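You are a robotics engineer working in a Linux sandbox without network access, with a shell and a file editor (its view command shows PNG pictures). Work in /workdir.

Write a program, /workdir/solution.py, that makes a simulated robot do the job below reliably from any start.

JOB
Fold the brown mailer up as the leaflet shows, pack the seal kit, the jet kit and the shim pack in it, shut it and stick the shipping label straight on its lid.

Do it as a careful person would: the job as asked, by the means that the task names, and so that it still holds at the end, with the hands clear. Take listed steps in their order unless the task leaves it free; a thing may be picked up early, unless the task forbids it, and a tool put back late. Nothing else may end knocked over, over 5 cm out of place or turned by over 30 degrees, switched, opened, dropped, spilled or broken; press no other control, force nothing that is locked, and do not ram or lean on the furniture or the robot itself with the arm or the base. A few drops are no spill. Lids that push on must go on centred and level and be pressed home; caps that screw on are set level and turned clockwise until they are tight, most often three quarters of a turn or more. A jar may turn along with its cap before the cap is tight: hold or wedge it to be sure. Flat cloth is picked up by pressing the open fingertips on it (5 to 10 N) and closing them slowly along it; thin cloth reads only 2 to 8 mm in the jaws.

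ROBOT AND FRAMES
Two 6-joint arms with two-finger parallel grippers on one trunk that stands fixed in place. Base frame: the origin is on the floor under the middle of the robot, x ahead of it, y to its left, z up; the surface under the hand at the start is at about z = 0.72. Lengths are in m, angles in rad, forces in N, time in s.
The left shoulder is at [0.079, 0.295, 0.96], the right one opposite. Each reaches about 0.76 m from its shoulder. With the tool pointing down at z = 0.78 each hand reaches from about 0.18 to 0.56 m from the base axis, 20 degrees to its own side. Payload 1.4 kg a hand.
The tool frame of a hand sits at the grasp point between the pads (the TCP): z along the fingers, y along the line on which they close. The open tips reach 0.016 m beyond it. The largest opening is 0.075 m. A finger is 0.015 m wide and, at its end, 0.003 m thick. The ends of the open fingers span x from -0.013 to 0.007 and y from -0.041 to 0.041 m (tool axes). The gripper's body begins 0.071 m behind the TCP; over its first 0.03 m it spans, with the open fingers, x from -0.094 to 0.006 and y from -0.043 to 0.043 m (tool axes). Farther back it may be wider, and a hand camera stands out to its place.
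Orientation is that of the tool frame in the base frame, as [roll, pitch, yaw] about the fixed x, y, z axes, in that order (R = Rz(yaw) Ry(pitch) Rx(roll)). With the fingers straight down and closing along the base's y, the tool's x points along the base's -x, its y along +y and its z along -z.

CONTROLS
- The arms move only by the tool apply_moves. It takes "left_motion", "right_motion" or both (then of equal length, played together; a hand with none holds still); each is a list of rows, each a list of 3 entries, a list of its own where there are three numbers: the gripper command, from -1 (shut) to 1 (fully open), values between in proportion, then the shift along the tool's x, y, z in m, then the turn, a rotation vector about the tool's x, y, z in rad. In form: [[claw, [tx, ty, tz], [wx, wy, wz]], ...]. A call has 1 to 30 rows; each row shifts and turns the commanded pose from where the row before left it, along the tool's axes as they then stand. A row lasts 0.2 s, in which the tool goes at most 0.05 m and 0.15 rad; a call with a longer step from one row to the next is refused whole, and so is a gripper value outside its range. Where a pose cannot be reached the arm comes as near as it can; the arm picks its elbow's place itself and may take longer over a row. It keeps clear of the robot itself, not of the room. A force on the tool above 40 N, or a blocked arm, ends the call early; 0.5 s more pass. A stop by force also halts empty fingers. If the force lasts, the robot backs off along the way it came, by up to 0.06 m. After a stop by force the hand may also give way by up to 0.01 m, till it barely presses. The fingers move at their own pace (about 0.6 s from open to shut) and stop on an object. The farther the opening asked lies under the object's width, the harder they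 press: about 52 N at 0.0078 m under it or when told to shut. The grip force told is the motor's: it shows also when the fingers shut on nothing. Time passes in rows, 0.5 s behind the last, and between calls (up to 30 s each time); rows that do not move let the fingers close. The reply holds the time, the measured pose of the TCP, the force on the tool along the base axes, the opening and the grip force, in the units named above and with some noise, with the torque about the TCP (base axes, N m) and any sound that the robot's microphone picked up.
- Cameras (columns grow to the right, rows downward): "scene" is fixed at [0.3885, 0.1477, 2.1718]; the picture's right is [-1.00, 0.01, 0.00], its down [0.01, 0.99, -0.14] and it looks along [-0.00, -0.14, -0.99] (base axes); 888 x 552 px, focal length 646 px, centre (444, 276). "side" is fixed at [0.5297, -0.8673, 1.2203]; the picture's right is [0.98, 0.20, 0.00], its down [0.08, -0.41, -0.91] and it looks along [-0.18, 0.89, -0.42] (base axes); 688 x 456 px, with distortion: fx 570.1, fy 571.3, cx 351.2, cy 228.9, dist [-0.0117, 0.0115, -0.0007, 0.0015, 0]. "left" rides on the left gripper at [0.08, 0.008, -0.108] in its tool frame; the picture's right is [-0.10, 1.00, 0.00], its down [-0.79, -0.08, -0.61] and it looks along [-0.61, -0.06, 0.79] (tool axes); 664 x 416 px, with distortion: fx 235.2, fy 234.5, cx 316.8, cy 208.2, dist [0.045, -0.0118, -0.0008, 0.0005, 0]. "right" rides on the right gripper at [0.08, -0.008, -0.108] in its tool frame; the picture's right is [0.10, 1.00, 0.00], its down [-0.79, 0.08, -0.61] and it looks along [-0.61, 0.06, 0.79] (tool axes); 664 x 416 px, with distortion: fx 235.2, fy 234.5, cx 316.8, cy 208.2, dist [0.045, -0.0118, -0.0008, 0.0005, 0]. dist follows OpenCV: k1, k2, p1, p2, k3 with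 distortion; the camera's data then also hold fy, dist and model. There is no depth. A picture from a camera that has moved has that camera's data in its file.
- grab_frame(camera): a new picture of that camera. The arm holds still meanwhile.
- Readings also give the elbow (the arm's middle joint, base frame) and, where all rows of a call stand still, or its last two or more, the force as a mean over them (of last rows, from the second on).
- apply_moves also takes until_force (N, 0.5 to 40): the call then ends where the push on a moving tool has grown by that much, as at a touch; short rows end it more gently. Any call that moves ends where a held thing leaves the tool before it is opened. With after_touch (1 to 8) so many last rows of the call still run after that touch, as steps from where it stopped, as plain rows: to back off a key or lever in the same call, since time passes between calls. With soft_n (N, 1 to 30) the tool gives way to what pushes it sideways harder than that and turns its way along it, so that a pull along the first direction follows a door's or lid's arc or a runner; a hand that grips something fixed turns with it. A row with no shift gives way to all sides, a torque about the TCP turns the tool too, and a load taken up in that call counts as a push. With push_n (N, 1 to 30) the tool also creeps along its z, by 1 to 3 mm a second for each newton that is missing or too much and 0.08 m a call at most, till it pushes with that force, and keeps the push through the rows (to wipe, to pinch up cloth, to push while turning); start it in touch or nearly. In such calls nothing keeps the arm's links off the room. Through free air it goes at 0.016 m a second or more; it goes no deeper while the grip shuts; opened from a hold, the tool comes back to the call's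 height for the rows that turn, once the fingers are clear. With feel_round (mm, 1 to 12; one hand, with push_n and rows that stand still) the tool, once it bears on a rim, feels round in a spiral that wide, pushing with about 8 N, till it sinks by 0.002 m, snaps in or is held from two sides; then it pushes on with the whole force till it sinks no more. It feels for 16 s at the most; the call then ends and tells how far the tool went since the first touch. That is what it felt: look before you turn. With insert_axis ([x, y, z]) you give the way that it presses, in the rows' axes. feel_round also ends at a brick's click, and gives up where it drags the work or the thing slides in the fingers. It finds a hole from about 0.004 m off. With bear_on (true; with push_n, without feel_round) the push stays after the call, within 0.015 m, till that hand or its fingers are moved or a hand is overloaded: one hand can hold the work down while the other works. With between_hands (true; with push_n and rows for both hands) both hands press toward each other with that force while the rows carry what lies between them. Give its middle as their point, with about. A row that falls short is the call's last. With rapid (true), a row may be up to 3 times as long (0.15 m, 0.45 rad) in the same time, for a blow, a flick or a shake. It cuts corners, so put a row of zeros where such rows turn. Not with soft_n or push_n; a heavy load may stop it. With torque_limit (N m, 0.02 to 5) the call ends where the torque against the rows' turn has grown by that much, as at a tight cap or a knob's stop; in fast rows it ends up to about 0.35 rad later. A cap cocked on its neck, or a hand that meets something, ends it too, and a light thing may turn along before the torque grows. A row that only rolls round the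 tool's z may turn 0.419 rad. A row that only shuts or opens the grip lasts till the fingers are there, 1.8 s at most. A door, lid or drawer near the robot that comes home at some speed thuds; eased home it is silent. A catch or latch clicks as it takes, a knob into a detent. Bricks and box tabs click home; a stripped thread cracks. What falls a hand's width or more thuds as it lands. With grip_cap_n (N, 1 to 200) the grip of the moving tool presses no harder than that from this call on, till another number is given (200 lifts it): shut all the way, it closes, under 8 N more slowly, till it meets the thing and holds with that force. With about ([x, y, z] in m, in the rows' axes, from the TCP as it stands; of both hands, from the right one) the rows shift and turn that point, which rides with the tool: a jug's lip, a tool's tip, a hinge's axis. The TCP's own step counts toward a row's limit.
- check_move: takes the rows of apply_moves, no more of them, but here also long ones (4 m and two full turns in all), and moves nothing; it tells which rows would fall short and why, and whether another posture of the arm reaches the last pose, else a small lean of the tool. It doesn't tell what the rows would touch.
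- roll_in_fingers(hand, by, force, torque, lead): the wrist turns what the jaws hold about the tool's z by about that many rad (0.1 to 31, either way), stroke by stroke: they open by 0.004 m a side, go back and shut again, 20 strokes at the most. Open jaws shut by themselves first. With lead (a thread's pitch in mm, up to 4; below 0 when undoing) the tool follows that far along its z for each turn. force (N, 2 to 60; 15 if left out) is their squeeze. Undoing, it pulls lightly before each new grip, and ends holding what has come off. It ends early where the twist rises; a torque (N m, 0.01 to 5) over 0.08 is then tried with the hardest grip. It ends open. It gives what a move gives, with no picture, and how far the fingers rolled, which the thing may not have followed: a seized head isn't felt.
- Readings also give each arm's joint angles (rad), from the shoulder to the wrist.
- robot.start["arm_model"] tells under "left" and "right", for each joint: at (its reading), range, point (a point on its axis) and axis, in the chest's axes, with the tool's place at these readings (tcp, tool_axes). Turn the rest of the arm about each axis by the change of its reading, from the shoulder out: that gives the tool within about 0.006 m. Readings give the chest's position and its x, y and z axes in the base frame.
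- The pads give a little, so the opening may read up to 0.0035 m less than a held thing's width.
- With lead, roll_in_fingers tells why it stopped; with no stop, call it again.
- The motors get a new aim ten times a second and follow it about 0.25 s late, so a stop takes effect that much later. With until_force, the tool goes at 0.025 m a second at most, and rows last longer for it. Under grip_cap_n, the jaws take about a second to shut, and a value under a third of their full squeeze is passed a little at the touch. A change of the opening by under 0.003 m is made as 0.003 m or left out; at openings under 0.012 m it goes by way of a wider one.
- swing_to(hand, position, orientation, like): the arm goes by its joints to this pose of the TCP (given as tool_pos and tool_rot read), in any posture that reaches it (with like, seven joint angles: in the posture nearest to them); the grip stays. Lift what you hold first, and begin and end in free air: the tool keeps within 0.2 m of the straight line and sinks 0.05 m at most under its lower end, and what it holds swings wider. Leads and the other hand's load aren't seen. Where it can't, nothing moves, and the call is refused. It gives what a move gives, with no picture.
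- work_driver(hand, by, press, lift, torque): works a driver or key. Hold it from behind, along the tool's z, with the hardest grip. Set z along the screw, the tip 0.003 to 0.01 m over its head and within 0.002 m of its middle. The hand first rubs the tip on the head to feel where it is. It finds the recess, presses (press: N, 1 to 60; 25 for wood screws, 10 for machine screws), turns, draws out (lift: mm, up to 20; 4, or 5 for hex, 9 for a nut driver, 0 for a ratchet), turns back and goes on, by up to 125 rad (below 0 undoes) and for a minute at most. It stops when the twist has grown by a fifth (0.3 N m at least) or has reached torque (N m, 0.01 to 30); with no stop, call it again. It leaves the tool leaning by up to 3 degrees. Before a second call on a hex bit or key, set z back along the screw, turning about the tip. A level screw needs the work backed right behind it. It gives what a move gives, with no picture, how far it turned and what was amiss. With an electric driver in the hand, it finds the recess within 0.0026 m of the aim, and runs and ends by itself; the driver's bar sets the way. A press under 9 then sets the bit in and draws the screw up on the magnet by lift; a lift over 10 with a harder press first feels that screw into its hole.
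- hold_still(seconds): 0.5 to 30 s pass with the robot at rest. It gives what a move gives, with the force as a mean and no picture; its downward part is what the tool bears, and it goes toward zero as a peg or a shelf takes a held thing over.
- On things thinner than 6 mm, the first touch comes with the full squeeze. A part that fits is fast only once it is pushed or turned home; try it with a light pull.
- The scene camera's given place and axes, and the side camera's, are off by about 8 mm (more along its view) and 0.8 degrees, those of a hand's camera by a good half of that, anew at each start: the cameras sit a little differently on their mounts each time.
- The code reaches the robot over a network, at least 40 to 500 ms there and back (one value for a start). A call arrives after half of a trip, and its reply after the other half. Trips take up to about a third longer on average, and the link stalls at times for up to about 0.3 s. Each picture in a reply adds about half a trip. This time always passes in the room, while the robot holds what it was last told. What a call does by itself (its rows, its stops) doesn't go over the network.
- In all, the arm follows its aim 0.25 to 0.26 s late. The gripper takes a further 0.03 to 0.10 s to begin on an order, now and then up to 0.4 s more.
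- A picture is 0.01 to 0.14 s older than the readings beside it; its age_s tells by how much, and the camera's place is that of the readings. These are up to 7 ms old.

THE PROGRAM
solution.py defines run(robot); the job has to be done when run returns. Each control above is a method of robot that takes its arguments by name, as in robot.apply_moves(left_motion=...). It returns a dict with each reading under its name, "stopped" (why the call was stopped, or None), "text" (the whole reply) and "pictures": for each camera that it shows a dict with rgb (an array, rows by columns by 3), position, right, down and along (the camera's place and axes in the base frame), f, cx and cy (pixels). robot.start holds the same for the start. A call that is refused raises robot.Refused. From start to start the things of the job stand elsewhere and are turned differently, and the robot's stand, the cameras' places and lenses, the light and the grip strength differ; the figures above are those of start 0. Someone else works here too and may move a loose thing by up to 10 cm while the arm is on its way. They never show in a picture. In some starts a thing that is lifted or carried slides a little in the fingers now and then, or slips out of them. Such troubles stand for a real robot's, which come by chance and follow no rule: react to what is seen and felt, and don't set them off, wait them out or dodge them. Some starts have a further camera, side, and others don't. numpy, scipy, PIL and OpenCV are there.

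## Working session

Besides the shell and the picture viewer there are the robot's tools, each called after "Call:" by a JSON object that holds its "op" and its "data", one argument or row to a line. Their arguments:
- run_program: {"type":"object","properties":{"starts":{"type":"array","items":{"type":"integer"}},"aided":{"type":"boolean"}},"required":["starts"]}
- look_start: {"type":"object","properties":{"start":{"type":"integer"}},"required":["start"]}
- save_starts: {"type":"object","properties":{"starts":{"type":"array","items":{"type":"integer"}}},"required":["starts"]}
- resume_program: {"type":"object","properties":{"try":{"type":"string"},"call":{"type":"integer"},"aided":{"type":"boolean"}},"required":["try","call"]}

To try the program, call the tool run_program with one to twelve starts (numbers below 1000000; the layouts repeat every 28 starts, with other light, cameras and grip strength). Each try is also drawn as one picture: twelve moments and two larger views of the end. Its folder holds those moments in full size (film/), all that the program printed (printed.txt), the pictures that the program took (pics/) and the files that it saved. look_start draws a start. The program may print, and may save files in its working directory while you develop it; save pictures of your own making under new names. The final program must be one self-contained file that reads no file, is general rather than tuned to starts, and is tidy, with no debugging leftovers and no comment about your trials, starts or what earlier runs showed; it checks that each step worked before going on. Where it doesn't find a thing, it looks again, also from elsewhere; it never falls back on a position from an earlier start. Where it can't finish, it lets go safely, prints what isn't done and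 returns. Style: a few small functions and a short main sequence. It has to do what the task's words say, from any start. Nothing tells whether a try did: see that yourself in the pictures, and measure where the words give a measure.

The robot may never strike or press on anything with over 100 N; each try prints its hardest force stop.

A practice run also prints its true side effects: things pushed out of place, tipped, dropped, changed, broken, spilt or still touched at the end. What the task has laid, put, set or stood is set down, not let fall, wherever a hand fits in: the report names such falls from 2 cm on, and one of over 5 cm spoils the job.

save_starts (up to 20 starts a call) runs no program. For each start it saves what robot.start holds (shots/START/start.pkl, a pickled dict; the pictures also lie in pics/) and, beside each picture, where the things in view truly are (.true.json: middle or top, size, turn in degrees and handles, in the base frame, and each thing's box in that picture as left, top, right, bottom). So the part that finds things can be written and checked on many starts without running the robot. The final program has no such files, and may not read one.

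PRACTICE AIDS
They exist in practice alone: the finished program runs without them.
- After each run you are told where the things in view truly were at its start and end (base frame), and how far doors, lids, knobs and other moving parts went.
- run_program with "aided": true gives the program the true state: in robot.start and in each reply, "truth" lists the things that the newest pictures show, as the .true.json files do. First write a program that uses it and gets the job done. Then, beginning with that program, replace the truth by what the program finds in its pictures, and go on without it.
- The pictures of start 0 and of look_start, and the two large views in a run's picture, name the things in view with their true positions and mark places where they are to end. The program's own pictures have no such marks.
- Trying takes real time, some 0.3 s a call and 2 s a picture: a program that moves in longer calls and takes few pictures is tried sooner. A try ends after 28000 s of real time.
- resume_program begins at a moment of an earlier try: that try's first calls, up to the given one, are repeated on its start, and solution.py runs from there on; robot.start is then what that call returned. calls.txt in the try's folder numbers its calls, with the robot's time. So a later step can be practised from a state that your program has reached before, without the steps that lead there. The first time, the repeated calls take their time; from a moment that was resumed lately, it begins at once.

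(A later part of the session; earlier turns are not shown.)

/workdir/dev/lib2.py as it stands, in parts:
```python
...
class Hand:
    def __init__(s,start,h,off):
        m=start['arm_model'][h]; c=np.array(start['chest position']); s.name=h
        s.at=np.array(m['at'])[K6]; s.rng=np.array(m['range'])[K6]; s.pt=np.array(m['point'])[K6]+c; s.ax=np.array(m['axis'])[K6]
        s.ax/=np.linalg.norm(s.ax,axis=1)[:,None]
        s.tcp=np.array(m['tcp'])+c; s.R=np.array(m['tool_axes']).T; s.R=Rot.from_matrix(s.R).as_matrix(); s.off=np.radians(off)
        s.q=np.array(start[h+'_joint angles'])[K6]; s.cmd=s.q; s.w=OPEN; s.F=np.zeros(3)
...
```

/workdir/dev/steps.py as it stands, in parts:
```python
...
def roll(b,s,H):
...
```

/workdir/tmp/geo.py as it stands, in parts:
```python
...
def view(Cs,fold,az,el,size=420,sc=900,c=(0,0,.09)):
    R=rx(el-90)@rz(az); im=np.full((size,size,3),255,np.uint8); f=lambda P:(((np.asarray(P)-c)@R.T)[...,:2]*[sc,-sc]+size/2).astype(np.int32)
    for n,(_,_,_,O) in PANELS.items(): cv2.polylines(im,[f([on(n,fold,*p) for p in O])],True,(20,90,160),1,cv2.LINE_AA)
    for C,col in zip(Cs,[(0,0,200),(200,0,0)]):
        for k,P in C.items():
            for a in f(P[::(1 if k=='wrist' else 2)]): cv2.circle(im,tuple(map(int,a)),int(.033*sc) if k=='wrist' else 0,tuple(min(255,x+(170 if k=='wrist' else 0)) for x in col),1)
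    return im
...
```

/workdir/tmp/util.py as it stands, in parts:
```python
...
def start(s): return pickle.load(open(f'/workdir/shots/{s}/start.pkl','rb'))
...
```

View /workdir/tmp/o.png

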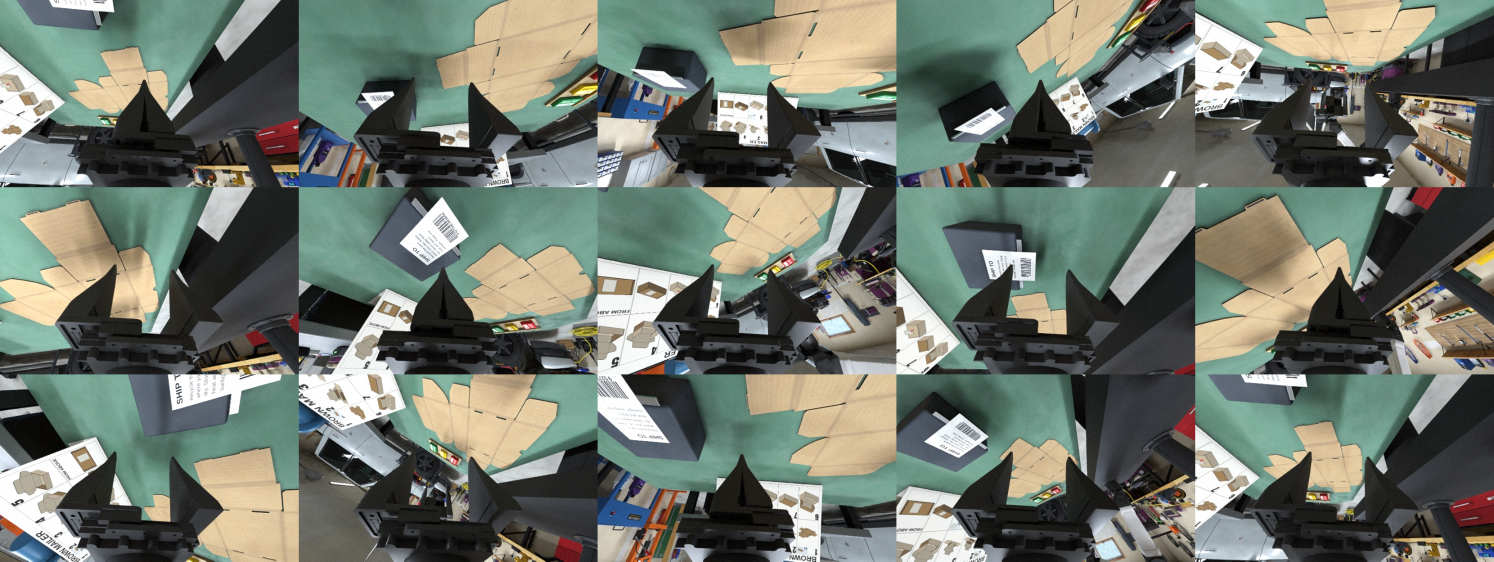

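```bash
mkdir -p /workdir/src && cd /workdir && cat > src/a_geo.py <<'E'
"""Fold a mailer from its flat blank, pack three kits in it, shut it and label it.

Places on the mailer are given in its own frame: u to the right, v to the back (the lid's side),
z up from the table. A side s is +1 (right) or -1 (left). Angles are in degrees.
"""
import cv2
import numpy as np
from scipy.spatial.transform import Rotation

TABLE = .72
TIP = .016                                  # the fingertips lie this far beyond the TCP
OPEN = .075
STIFFNESS = np.array([80, 80, 80, 10, 10, 10.])   # of the joints, N m / rad
JOINTS = [0, 1, 3, 4, 5, 6]                 # the readings that belong to real joints
HAND = {1: 'right', -1: 'left'}
U, V, Z = np.eye(3)
DOWN = np.diag([-1., 1, -1])


class GiveUp(Exception):
    """A step cannot be done."""


# ---------------------------------------------------------------- geometry

def sin(a):
    return np.sin(np.radians(a))


def cos(a):
    return np.cos(np.radians(a))


def wrap(a, period=360):
    return (a + period / 2) % period - period / 2


def turn(vector):
    return cv2.Rodrigues(np.array(vector, float))[0]


def turn_vector(R):
    return Rotation.from_matrix(R).as_rotvec()


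def rx(a):
    return turn(U * np.radians(a))


def ry(a):
    return turn(V * np.radians(a))


def rz(a):
    return turn(Z * np.radians(a))


def frame(pose):
    """Origin and axes of a pose (x, y, yaw) on the table."""
    return np.array([pose[0], pose[1], TABLE]), rz(pose[2])


def place(points, pose):
    origin, axes = frame(pose)
    return origin + np.asarray(points) @ axes.T


def rectangle(u0, u1, v0, v1, z=0.):
    return np.array([(u0, v0, z), (u1, v0, z), (u1, v1, z), (u0, v1, z)])


# ---------------------------------------------------------------- the blank

def make_panels():
    """name: (parent, direction across the crease, place of the crease, outline on the flat blank)"""
    def whole(half):
        return half + [(-u, v) for u, v in half[::-1]]
    panels = {
        'base': (None, U, 0, whole([(.1035, -.0615), (.1035, .0615)])),
        'front wall': ('base', -V, .0615, whole([(.1, -.1325), (.1, -.0615)])),
        'back wall': ('base', V, .0615, whole([(.1, .0615), (.1, .1326)])),
        'lid': ('back wall', V, .1326, whole([(.0915, .1326), (.0915, .2515)])),
        'tuck': ('lid', V, .2515,
                 whole([(.0873, .2515), (.0873, .298), (.085, .307), (.079, .3135), (.069, .316)]))}
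    ear = [(.1, .0645), (.158, .0645), (.158, .116), (.134, .13), (.1, .13)]
    inner = [(.2505, .0195), (.2535, .022), (.2535, .043), (.2505, .0455), (.2505, .056), (.181, .0595)]
    wing = [(.0915, .1345), (.11, .1405), (.125, .15), (.141, .167), (.154, .187), (.154, .223), (.0915, .2435)]
    for s, side in HAND.items():
        for name, parent, crease, outline in [
                ('front ear', 'front wall', .1, [(u, -v) for u, v in ear[::-1]]),
                ('back ear', 'back wall', .1, ear),
                ('outer wall', 'base', .1035, rectangle(.1035, .1743, -.0625, .0625)[:, :2]),
                ('wall top', side + ' outer wall', .1743, rectangle(.1743, .181, -.0595, .0595)[:, :2]),
                ('inner wall', side + ' wall top', .181, [(u, -v) for u, v in inner[::-1]] + inner),
                ('wing', 'lid', .0915, wing)]:
            panels[f'{side} {name}'] = (parent, s * U, crease, [(s * u, v) for u, v in outline][::s])
    return {name: (*p[:3], np.array([(u, v, 0) for u, v in p[3]])) for name, p in panels.items()}


PANELS = make_panels()
HALF = .00135                               # half the card's thickness


def panel_frames(folds):
    """Turn and shift of each panel, in the mailer's frame, with the creases at these angles."""
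    frames = {'base': (np.eye(3), Z * HALF)}
    for name, (parent, out, crease, _) in list(PANELS.items())[1:]:
        R, t = frames[parent]
        T = turn(np.radians(folds.get(name, 0)) * np.array([out[1], -out[0], 0]))
        frames[name] = R @ T, t + R @ (out - T @ out) * crease
    return frames


def on_panel(name, folds, u, v, z=0):
    R, t = panel_frames(folds)[name]
    return t + R @ [u, v, z]


def outlines(folds):
    return [t + PANELS[name][3] @ R.T for name, (R, t) in panel_frames(folds).items()]


def make_rim():
    """Points along the panels' edges: panel number, place, direction."""
    rim = []
    for i, (*_, outline) in enumerate(PANELS.values()):
        for a, b in zip(outline, np.roll(outline, -1, 0)):
            length = np.linalg.norm(b - a)
            rim += [(i, a + (b - a) * d / length, (b - a) / length) for d in np.arange(.004, length - .003, .006)]
    return [np.array(column) for column in zip(*rim)]


RIM_PANEL, RIM_POINT, RIM_WAY = make_rim()


E
cat > src/b_arm.py <<'E'
# ---------------------------------------------------------------- arms

class Arm:
    """Kinematics of one arm, and what it was last told."""

    def __init__(self, start, name):
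        model, chest = start['arm_model'][name], np.array(start['chest position'])
        self.name = name
        self.zero = np.array(model['at'])[JOINTS]
        self.range = np.array(model['range'])[JOINTS]
        self.points = np.array(model['point'])[JOINTS] + chest
        self.axes = np.array(model['axis'])[JOINTS]
        self.axes /= np.linalg.norm(self.axes, axis=1)[:, None]
        self.tcp = np.array(model['tcp']) + chest
        self.tool = Rotation.from_matrix(np.array(model['tool_axes']).T).as_matrix()
        self.offset = np.zeros(6)           # true joint angles less their readings
        self.opening = OPEN
        self.reset(start)

    def reset(self, reply):
        self.q = self.told = self.read(reply)
        self.force, self.contact = np.zeros(3), np.zeros(3)

    def read(self, reply):
        return np.array(reply[self.name + '_joint angles'])[JOINTS]

    def chain(self, q):
        """The TCP, the tool's axes, and a point and the axis of each joint."""
        R, t, points, axes = np.eye(3), np.zeros(3), [], []
        for point, axis, angle in zip(self.points, self.axes, q - self.zero):
            points.append(R @ point + t)
            axes.append(R @ axis)
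            T = turn(axis * angle)
            t, R = t + R @ (point - T @ point), R @ T
        return R @ self.tcp + t, R @ self.tool, np.array(points), np.array(axes)

    def tip(self, q):
        """Where the point between the fingertips truly is at these readings, and the tool's axes."""
        p, R = self.chain(q + self.offset)[:2]
        return p + R[:, 2] * TIP, R

    def solve(self, tip, R, q):
        """The readings near q that put the fingertips at this pose; None if out of reach."""
        for _ in range(40):
            p, R0, points, axes = self.chain(q + self.offset)
            error = np.r_[tip - R[:, 2] * TIP - p, .3 * turn_vector(R @ R0.T)]
            if np.linalg.norm(error) < 1e-4:
                break
            J = np.vstack([np.cross(axes, p - points).T, .3 * axes.T])
            step = J.T @ np.linalg.solve(J @ J.T + 1e-4 * np.eye(6), error)
            q = np.clip(q + step * min(1, .4 / np.abs(step).max()), self.range[:, 0] + .03, self.range[:, 1] - .03)
        return q if np.linalg.norm(error) < .004 else None

    def loaded(self, q, force, contact):
        """The command that makes the soft joints, standing at q, push with this force at that point of the tool."""
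        p, R, points, axes = self.chain(q + self.offset)
        return q + np.cross(axes, p + R @ (contact + TIP * Z) - points) @ force / STIFFNESS


E
cat > src/c_see.py <<'E'
# ---------------------------------------------------------------- seeing

class View:
    """A picture, freed of distortion, with its camera. A hand's camera also has its arm's readings."""

    def __init__(self, picture, name, arm=None, q=None):
        self.name, self.arm, self.q = name, arm, q
        self.lens = np.array([[picture['f'], 0, picture['cx'] - .5],
                              [0, picture.get('fy', picture['f']), picture['cy'] - .5], [0, 0, 1]])
        rgb = np.ascontiguousarray(picture['rgb'])
        if 'dist' in picture:
            rgb = cv2.undistort(rgb, self.lens, np.array(picture['dist']))
        self.rgb = cv2.GaussianBlur(rgb.astype(np.float32), (0, 0), .6)
        self.tint = np.log((self.rgb[..., 0] + 10) / (self.rgb[..., 1] + 10))
        self.card = np.clip((self.tint - .04) / .05, 0, 1) - np.clip((-.08 - self.tint) / .08, 0, 1)
        self.p = np.array(picture['position'])
        self.R = np.array([picture[k] for k in ('right', 'down', 'along')]).T
        if arm:
            p, R = arm.chain(q)[:2]
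            self.p, self.R = R.T @ (self.p - p), R.T @ self.R

    def aim(self, state):
        """Set the camera's true pose from the corrections in state."""
        fix = np.array([state.get((self.name, i), 0) for i in range(12)])
        p, R = self.p + fix[:3], turn(np.radians(fix[3:6])) @ self.R
        if self.arm:
            tcp, tool = self.arm.chain(self.q + np.radians(fix[6:]))[:2]
            p, R = tcp + tool @ p, tool @ R
        self.eye, self.axes = p, R
        return self

    def project(self, points):
        d = (points - self.eye) @ self.axes
        return np.clip(d[..., :2] / np.maximum(d[..., 2:], .005), -9, 9) * self.lens[[0, 1], [0, 1]] + self.lens[:2, 2]

    def mask(self, polygons):
        return fill(self.tint.shape, [self.project(polygon) for polygon in polygons])


def fill(shape, polygons):
    mask = np.zeros(shape, np.float32)
    for polygon in polygons:
        cv2.fillPoly(mask, [np.round(polygon * 16).astype(np.int32)], 1, cv2.LINE_8, 4)
    return mask


def sample(image, pixels):
    return cv2.remap(image, pixels.astype(np.float32), None, cv2.INTER_LINEAR)


def search(view, image, polygons, pose, span, yaws, cell=.004, height=0., border=0):
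    """The pose within span of this one at which the polygons cover the most of image, and their mean cover.

    With a border (in cells), what lies in that band around them counts against the pose.
    """
    def flat(points):
        return (view.eye + (points - view.eye) * (view.eye[2] - TABLE - height) / (view.eye[2] - points[:, 2:]))[:, :2]
    shapes = [[(flat(place(p, (*pose[:2], yaw))) - pose[:2]) / cell for p in polygons] for yaw in yaws]
    r, n = int(max(np.abs(p).max() for shape in shapes for p in shape)) + border + 2, int(span / cell)
    steps = np.arange(-r - n, r + n + 1) * cell
    grid = np.stack(np.broadcast_arrays(pose[0] + steps, pose[1] + steps[:, None], TABLE + height), -1)
    top, best = sample(image, view.project(grid)), (-np.inf,)
    for yaw, shape in zip(yaws, shapes):
        mask = fill((2 * r + 1,) * 2, [p + r for p in shape])
        disc = cv2.getStructuringElement(cv2.MORPH_ELLIPSE, (2 * border + 1,) * 2)
        _, score, _, (i, j) = cv2.minMaxLoc(cv2.matchTemplate(top, 2 * mask - cv2.dilate(mask, disc), cv2.TM_CCORR))
        best = max(best, (score, score / mask.sum(), pose[0] + (i - n) * cell, pose[1] + (j - n) * cell, yaw))
    return np.array(best[2:]), best[1]


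def pose_of(state):
    return np.array([state['x'], state['y'], state['yaw']])


def rim_points(state, shift=0):
    R, t = map(np.array, zip(*panel_frames(state).values()))
    return place(np.einsum('nij,nj->ni', R[RIM_PANEL], RIM_POINT + shift) + t[RIM_PANEL], pose_of(state))


def silhouette(view, state):
    return view.mask([place(outline, pose_of(state)) for outline in outlines(state)])


def edges(view, state, reach):
    """Where the picture shows the mailer's silhouette against the green table, within reach pixels of the model.

    Gives the numbers of the rim points found, their normals in the picture and their places along them.
    """
    a = view.aim(state).project(rim_points(state))
    way, out, up = (view.project(rim_points(state, shift)) - a
                    for shift in (RIM_WAY * .001, np.cross(RIM_WAY, Z) * .001, Z * HALF))
    normal = way[:, ::-1] * [1, -1] / (np.linalg.norm(way, axis=1)[:, None] + 1e-9)
    normal *= np.sign((normal * out).sum(1))[:, None]
    edge = a + normal * np.abs((normal * up).sum(1))[:, None]
    free = sample(silhouette(view, state), (edge + normal * 2.5)[:, None])[:, 0] < .1
    steps = np.arange(-reach - 4, reach + 4.1, .5)
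    tint = sample(view.tint, edge[:, None] + normal[:, None] * steps[:, None])
    windows = np.lib.stride_tricks.sliding_window_view(tint, 17, 1)
    inside, outside = windows[..., :5].mean(-1), windows[..., -5:].mean(-1)
    drop = windows[..., 6:8].mean(-1) - windows[..., 9:11].mean(-1)
    drop = np.where((inside > .06) & (outside < -.12), drop / (1 + .5 * np.abs(steps[8:-8]) / reach), 0)
    i = np.flatnonzero(free & (drop.max(1) > .05))
    j = drop[i].argmax(1)
    share = np.clip((windows[i, j, 4:13] - outside[i, j, None]) / (inside - outside)[i, j, None], 0, 1)
    return i, normal[i], (a[i] * normal[i]).sum(1) + steps[j + 4] + (share.sum(1) - .5) / 2


def fit(views, state, spread, reaches):
    """Adjust the entries of state named in spread (their likely errors) till the model's edges lie on the pictures'.

    Gives the new state and how many edge points agree with it in each view.
    """
    keys, sigma, first, x = list(spread), np.array(list(spread.values())), dict(state), np.zeros(len(spread))

    def moved(x):
        return {**first, **{key: first.get(key, 0) + change for key, change in zip(keys, x * sigma)}}

    def misses(x):
        state = moved(x)
        points = rim_points(state)
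        return [(view.aim(state).project(points[i]) * normal).sum(1) - seen for view, (i, normal, seen) in zip(views, found)]

    for reach in reaches:
        found = [edges(view, moved(x), reach) for view in views]
        miss = np.concatenate(misses(x))
        J = np.array([np.concatenate(misses(x + step * .01)) - miss for step in np.eye(len(x))]).T / .01
        change = np.zeros(len(x))
        for width in np.array([.6, .4, .25, .2, .2]) * reach:
            weighted = J.T / (1 + ((miss + J @ change) / width) ** 2) / 6
            change = -np.linalg.solve(weighted @ J + np.eye(len(x)), weighted @ miss + x)
        x = x + change
    return moved(x), [int((np.abs(miss) < 1.5).sum()) for miss in misses(x)]


E
cat > tmp/t1.py <<'E'
import pickle,time,sys
for f in('a_geo','b_arm','c_see'): exec(open(f'/workdir/src/{f}.py').read())
np.set_printoptions(linewidth=200,suppress=True,precision=1)
POSE={'x':.02,'y':.02,'yaw':3}
MOUNT=lambda c,a,b:{(c,i):(a if i<3 else b) for i in range(6)}
CAL={**POSE,**MOUNT('scene',.01,.8),**{k:v for h in HAND.values() for k,v in {**MOUNT(h,.004,.4),**{(h,6+i):s for i,s in enumerate((.6,.8,.8,2,2,4))}}.items()}}
def load(s):
    st,D=pickle.load(open(f'/workdir/runs/072_start{s}/data.pkl','rb')); A={h:Arm(st,h) for h in HAND.values()}
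    return st,A,View(D[0]['pictures']['scene'],'scene'),{h:[View(d['pictures'][h],h,A[h],A[h].read(d)) for d in D] for h in A}
def tiperr(v,S):
    S2,n=fit([v],S,{(v.name,i):(.02 if i<3 else 3) for i in range(6)},(5,3,3))
    tip=v.arm.chain(v.q+np.radians([S[v.name,6+i] for i in range(6)])); tip=tip[0]+TIP*tip[1][:,2]
    v.aim(S); loc=v.axes.T@(tip-v.eye); R=v.axes; v.aim(S2)
    return np.r_[(v.eye+v.axes@loc-tip)*1000,np.degrees(turn_vector(v.axes@R.T)),n]
if __name__=='__main__':
  for s in(24,13,6):
    st,A,sc,VW=load(s); t=time.time()
    pose,c=search(sc.aim({}),sc.card,outlines({}),(.36,-.05,0),.25,np.arange(-180,0,3),.005,border=3); print(s,pose*[1000,1000,1],c,time.time()-t)
    S=dict(zip(('x','y','yaw'),pose)); S,n=fit([sc],S,POSE,(5,3))
    S,n=fit([sc]+VW['left']+VW['right'],S,CAL,(30,20,12,8,5,3,3)); print(time.time()-t,pose_of(S)*[1000,1000,1],n)
    for h in('scene','left','right'): print(h,np.array([S.get((h,i),0) for i in range(12)])*([1000]*3+[1]*9))
    for h in A:
        E=np.array([tiperr(v,S) for v in VW[h]]); print(h,E[:,:6].std(0),np.abs(E[:,:6]).max(0))
        if s==24: print(E.T)
E
python3 tmp/t1.py
```

```text
24 [380. -15. -99.] 1.08585 0.11460232734680176
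2.2269816398620605 [365.2 -23.6 -99.2] [251, 206, 147, 124, 135, 180, 123, 192, 109, 45, 57, 119, 162, 98, 174, 225, 216, 187, 142, 122, 142, 93, 193, 143, 67, 56, 156, 145, 116, 201, 226]
scene [-3.6 -2.  -3.9 -0.2  0.6 -0.9  0.   0.   0.   0.   0.   0. ]
left [-4.1  0.2 -6.9 -0.4 -0.5 -0.1  0.6 -0.1  1.3 -0.1  0.6  5.3]
right [-0.9  3.1 -7.8 -0.2  0.1 -0.   0.   0.2  1.5  0.7  2.3  3.3]
right [1.2 1.2 1.3 0.2 0.3 0.1] [2.1 4.  3.3 0.3 0.9 0.3]
[[ -2.   -0.1   2.    1.7   0.   -0.1  -1.1  -1.2  -1.5  -2.1  -0.1  -1.4  -0.2  -1.5  -2.1]
 [  1.1  -1.2  -0.7   1.8   4.    1.2   0.5   0.9   2.    1.5   0.9   2.2   0.2   2.1   1.3]
 [ -2.2  -1.9  -0.9  -0.2   1.   -1.9  -0.6  -1.4  -3.   -3.   -1.7   0.1   0.5  -3.3  -2.4]
 [ -0.2   0.2  -0.   -0.1  -0.3  -0.2   0.1  -0.1   0.3  -0.    0.2  -0.2   0.1  -0.   -0.1]
 [ -0.5  -0.3   0.   -0.2  -0.3  -0.4  -0.3   0.1  -0.6  -0.9   0.   -0.1   0.3  -0.7  -0.5]
 [ -0.2  -0.1  -0.   -0.1  -0.   -0.2   0.1   0.1   0.1  -0.3   0.2  -0.1   0.1   0.1  -0.1]
 [223.  214.  149.  149.  155.  120.  194.  175.   84.   80.  169.  154.  121.  210.  238. ]]
left [1.3 1.5 1.1 0.2 0.3 0.2] [2.6 4.4 3.4 0.5 1.1 0.3]
[[ -1.8   0.    1.3   1.8  -0.8  -1.1  -0.7  -2.4   0.9  -2.6  -0.6  -2.1  -0.9  -0.5  -1.9]
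 [ -1.7   1.5   1.5  -1.8  -4.4  -1.1  -1.   -1.8  -1.9  -0.5  -1.2   0.2   0.3  -2.8  -1.7]
 [ -1.9  -1.5  -0.5  -1.7   1.5  -2.6  -0.9  -1.7  -1.4  -3.2  -1.1  -1.8  -0.7  -3.4  -2.3]
 [  0.2  -0.1  -0.1  -0.2   0.4   0.4  -0.1   0.3  -0.1   0.5  -0.2  -0.2  -0.1   0.1   0.1]
 [ -0.5  -0.3  -0.1  -0.4  -0.2  -0.7  -0.3   0.   -0.1  -1.1  -0.1  -0.2  -0.   -0.7  -0.5]
 [  0.2   0.1   0.   -0.2   0.    0.3  -0.1   0.1  -0.2   0.   -0.2   0.3  -0.3  -0.1   0.2]
 [205.  159.  141.  156.  197.  142.  194.  180.   45.   87.  132.  164.  113.  169.  223. ]]
13 [330.  40. -72.] 1.0543138 0.10642075538635254
2.1819000244140625 [330.6  54.3 -73.7] [248, 220, 176, 146, 108, 129, 57, 152, 103, 108, 70, 125, 119, 68, 214, 235, 200, 109, 131, 143, 233, 168, 209, 171, 56, 115, 95, 215, 87, 188, 234]
scene [ 4.   4.1 -7.6  0.4  0.2 -0.3  0.   0.   0.   0.   0.   0. ]
left [-0.9 -0.2 -5.3 -0.4 -0.  -0.   0.5 -0.2  1.3 -2.4  0.1  0.7]
right [-0.9 -0.2 -6.   0.5 -0.1  0.   0.3  0.   0.6 -0.6  2.   0.8]
right [0.7 1.  0.9 0.2 0.2 0.2] [1.5 2.3 3.1 0.3 0.8 0.4]
left [1.5 1.5 1.1 0.2 0.3 0.2] [2.8 5.7 2.9 0.4 1.  0.3]
6 [360. -70. -72.] 1.09844 0.10865998268127441
2.2096750736236572 [352.  -78.8 -72.5] [241, 194, 164, 142, 136, 171, 122, 182, 146, 60, 116, 109, 162, 87, 184, 212, 176, 176, 152, 133, 130, 74, 170, 129, 75, 57, 151, 131, 131, 195, 188]
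scene [  1.5  -3.2 -12.6  -0.4   0.3  -0.3   0.    0.    0.    0.    0.    0. ]
left [-1.9 -3.  -5.5  0.1 -0.   0.1  0.3 -0.   1.3 -0.6 -1.  -1.7]
right [-6.9  3.   1.  -0.2  0.2 -0.  -1.   0.1  1.4  0.9 -1.2  0.3]
right [0.8 0.9 1.3 0.2 0.3 0.1] [1.7 2.1 3.6 0.5 0.8 0.3]
left [1.2 1.1 1.8 0.2 0.2 0.2] [2.2 3.6 6.  0.6 0.7 0.6]
```

```bash
cd /workdir; ls; ls src dev tmp | head -120; wc -l src/* dev/*.py
```

```text
dev
pics
runs
shots
solution.py
src
start0
tmp
dev:
base0.py
card.py
lib1.py
lib2.py
main.py
mk
mock.py
steps.py

src:
a_geo.py
b_arm.py
c_see.py

tmp:
a.png
a.py
body.py
cal.py
caps.npy
col.py
col2.py
col3.out
col3.py
col4.py
geo.py
kin.py
lay.py
lay2.py
m0.png
m1.png
mont.py
o.png
pnp.pkl
pnp.py
stiff.py
t1.py
tile.py
util.py
  135 src/a_geo.py
   59 src/b_arm.py
  134 src/c_see.py
   24 dev/base0.py
   21 dev/card.py
  133 dev/lib1.py
  149 dev/lib2.py
   12 dev/main.py
   54 dev/mock.py
  199 dev/steps.py
  920 total
```

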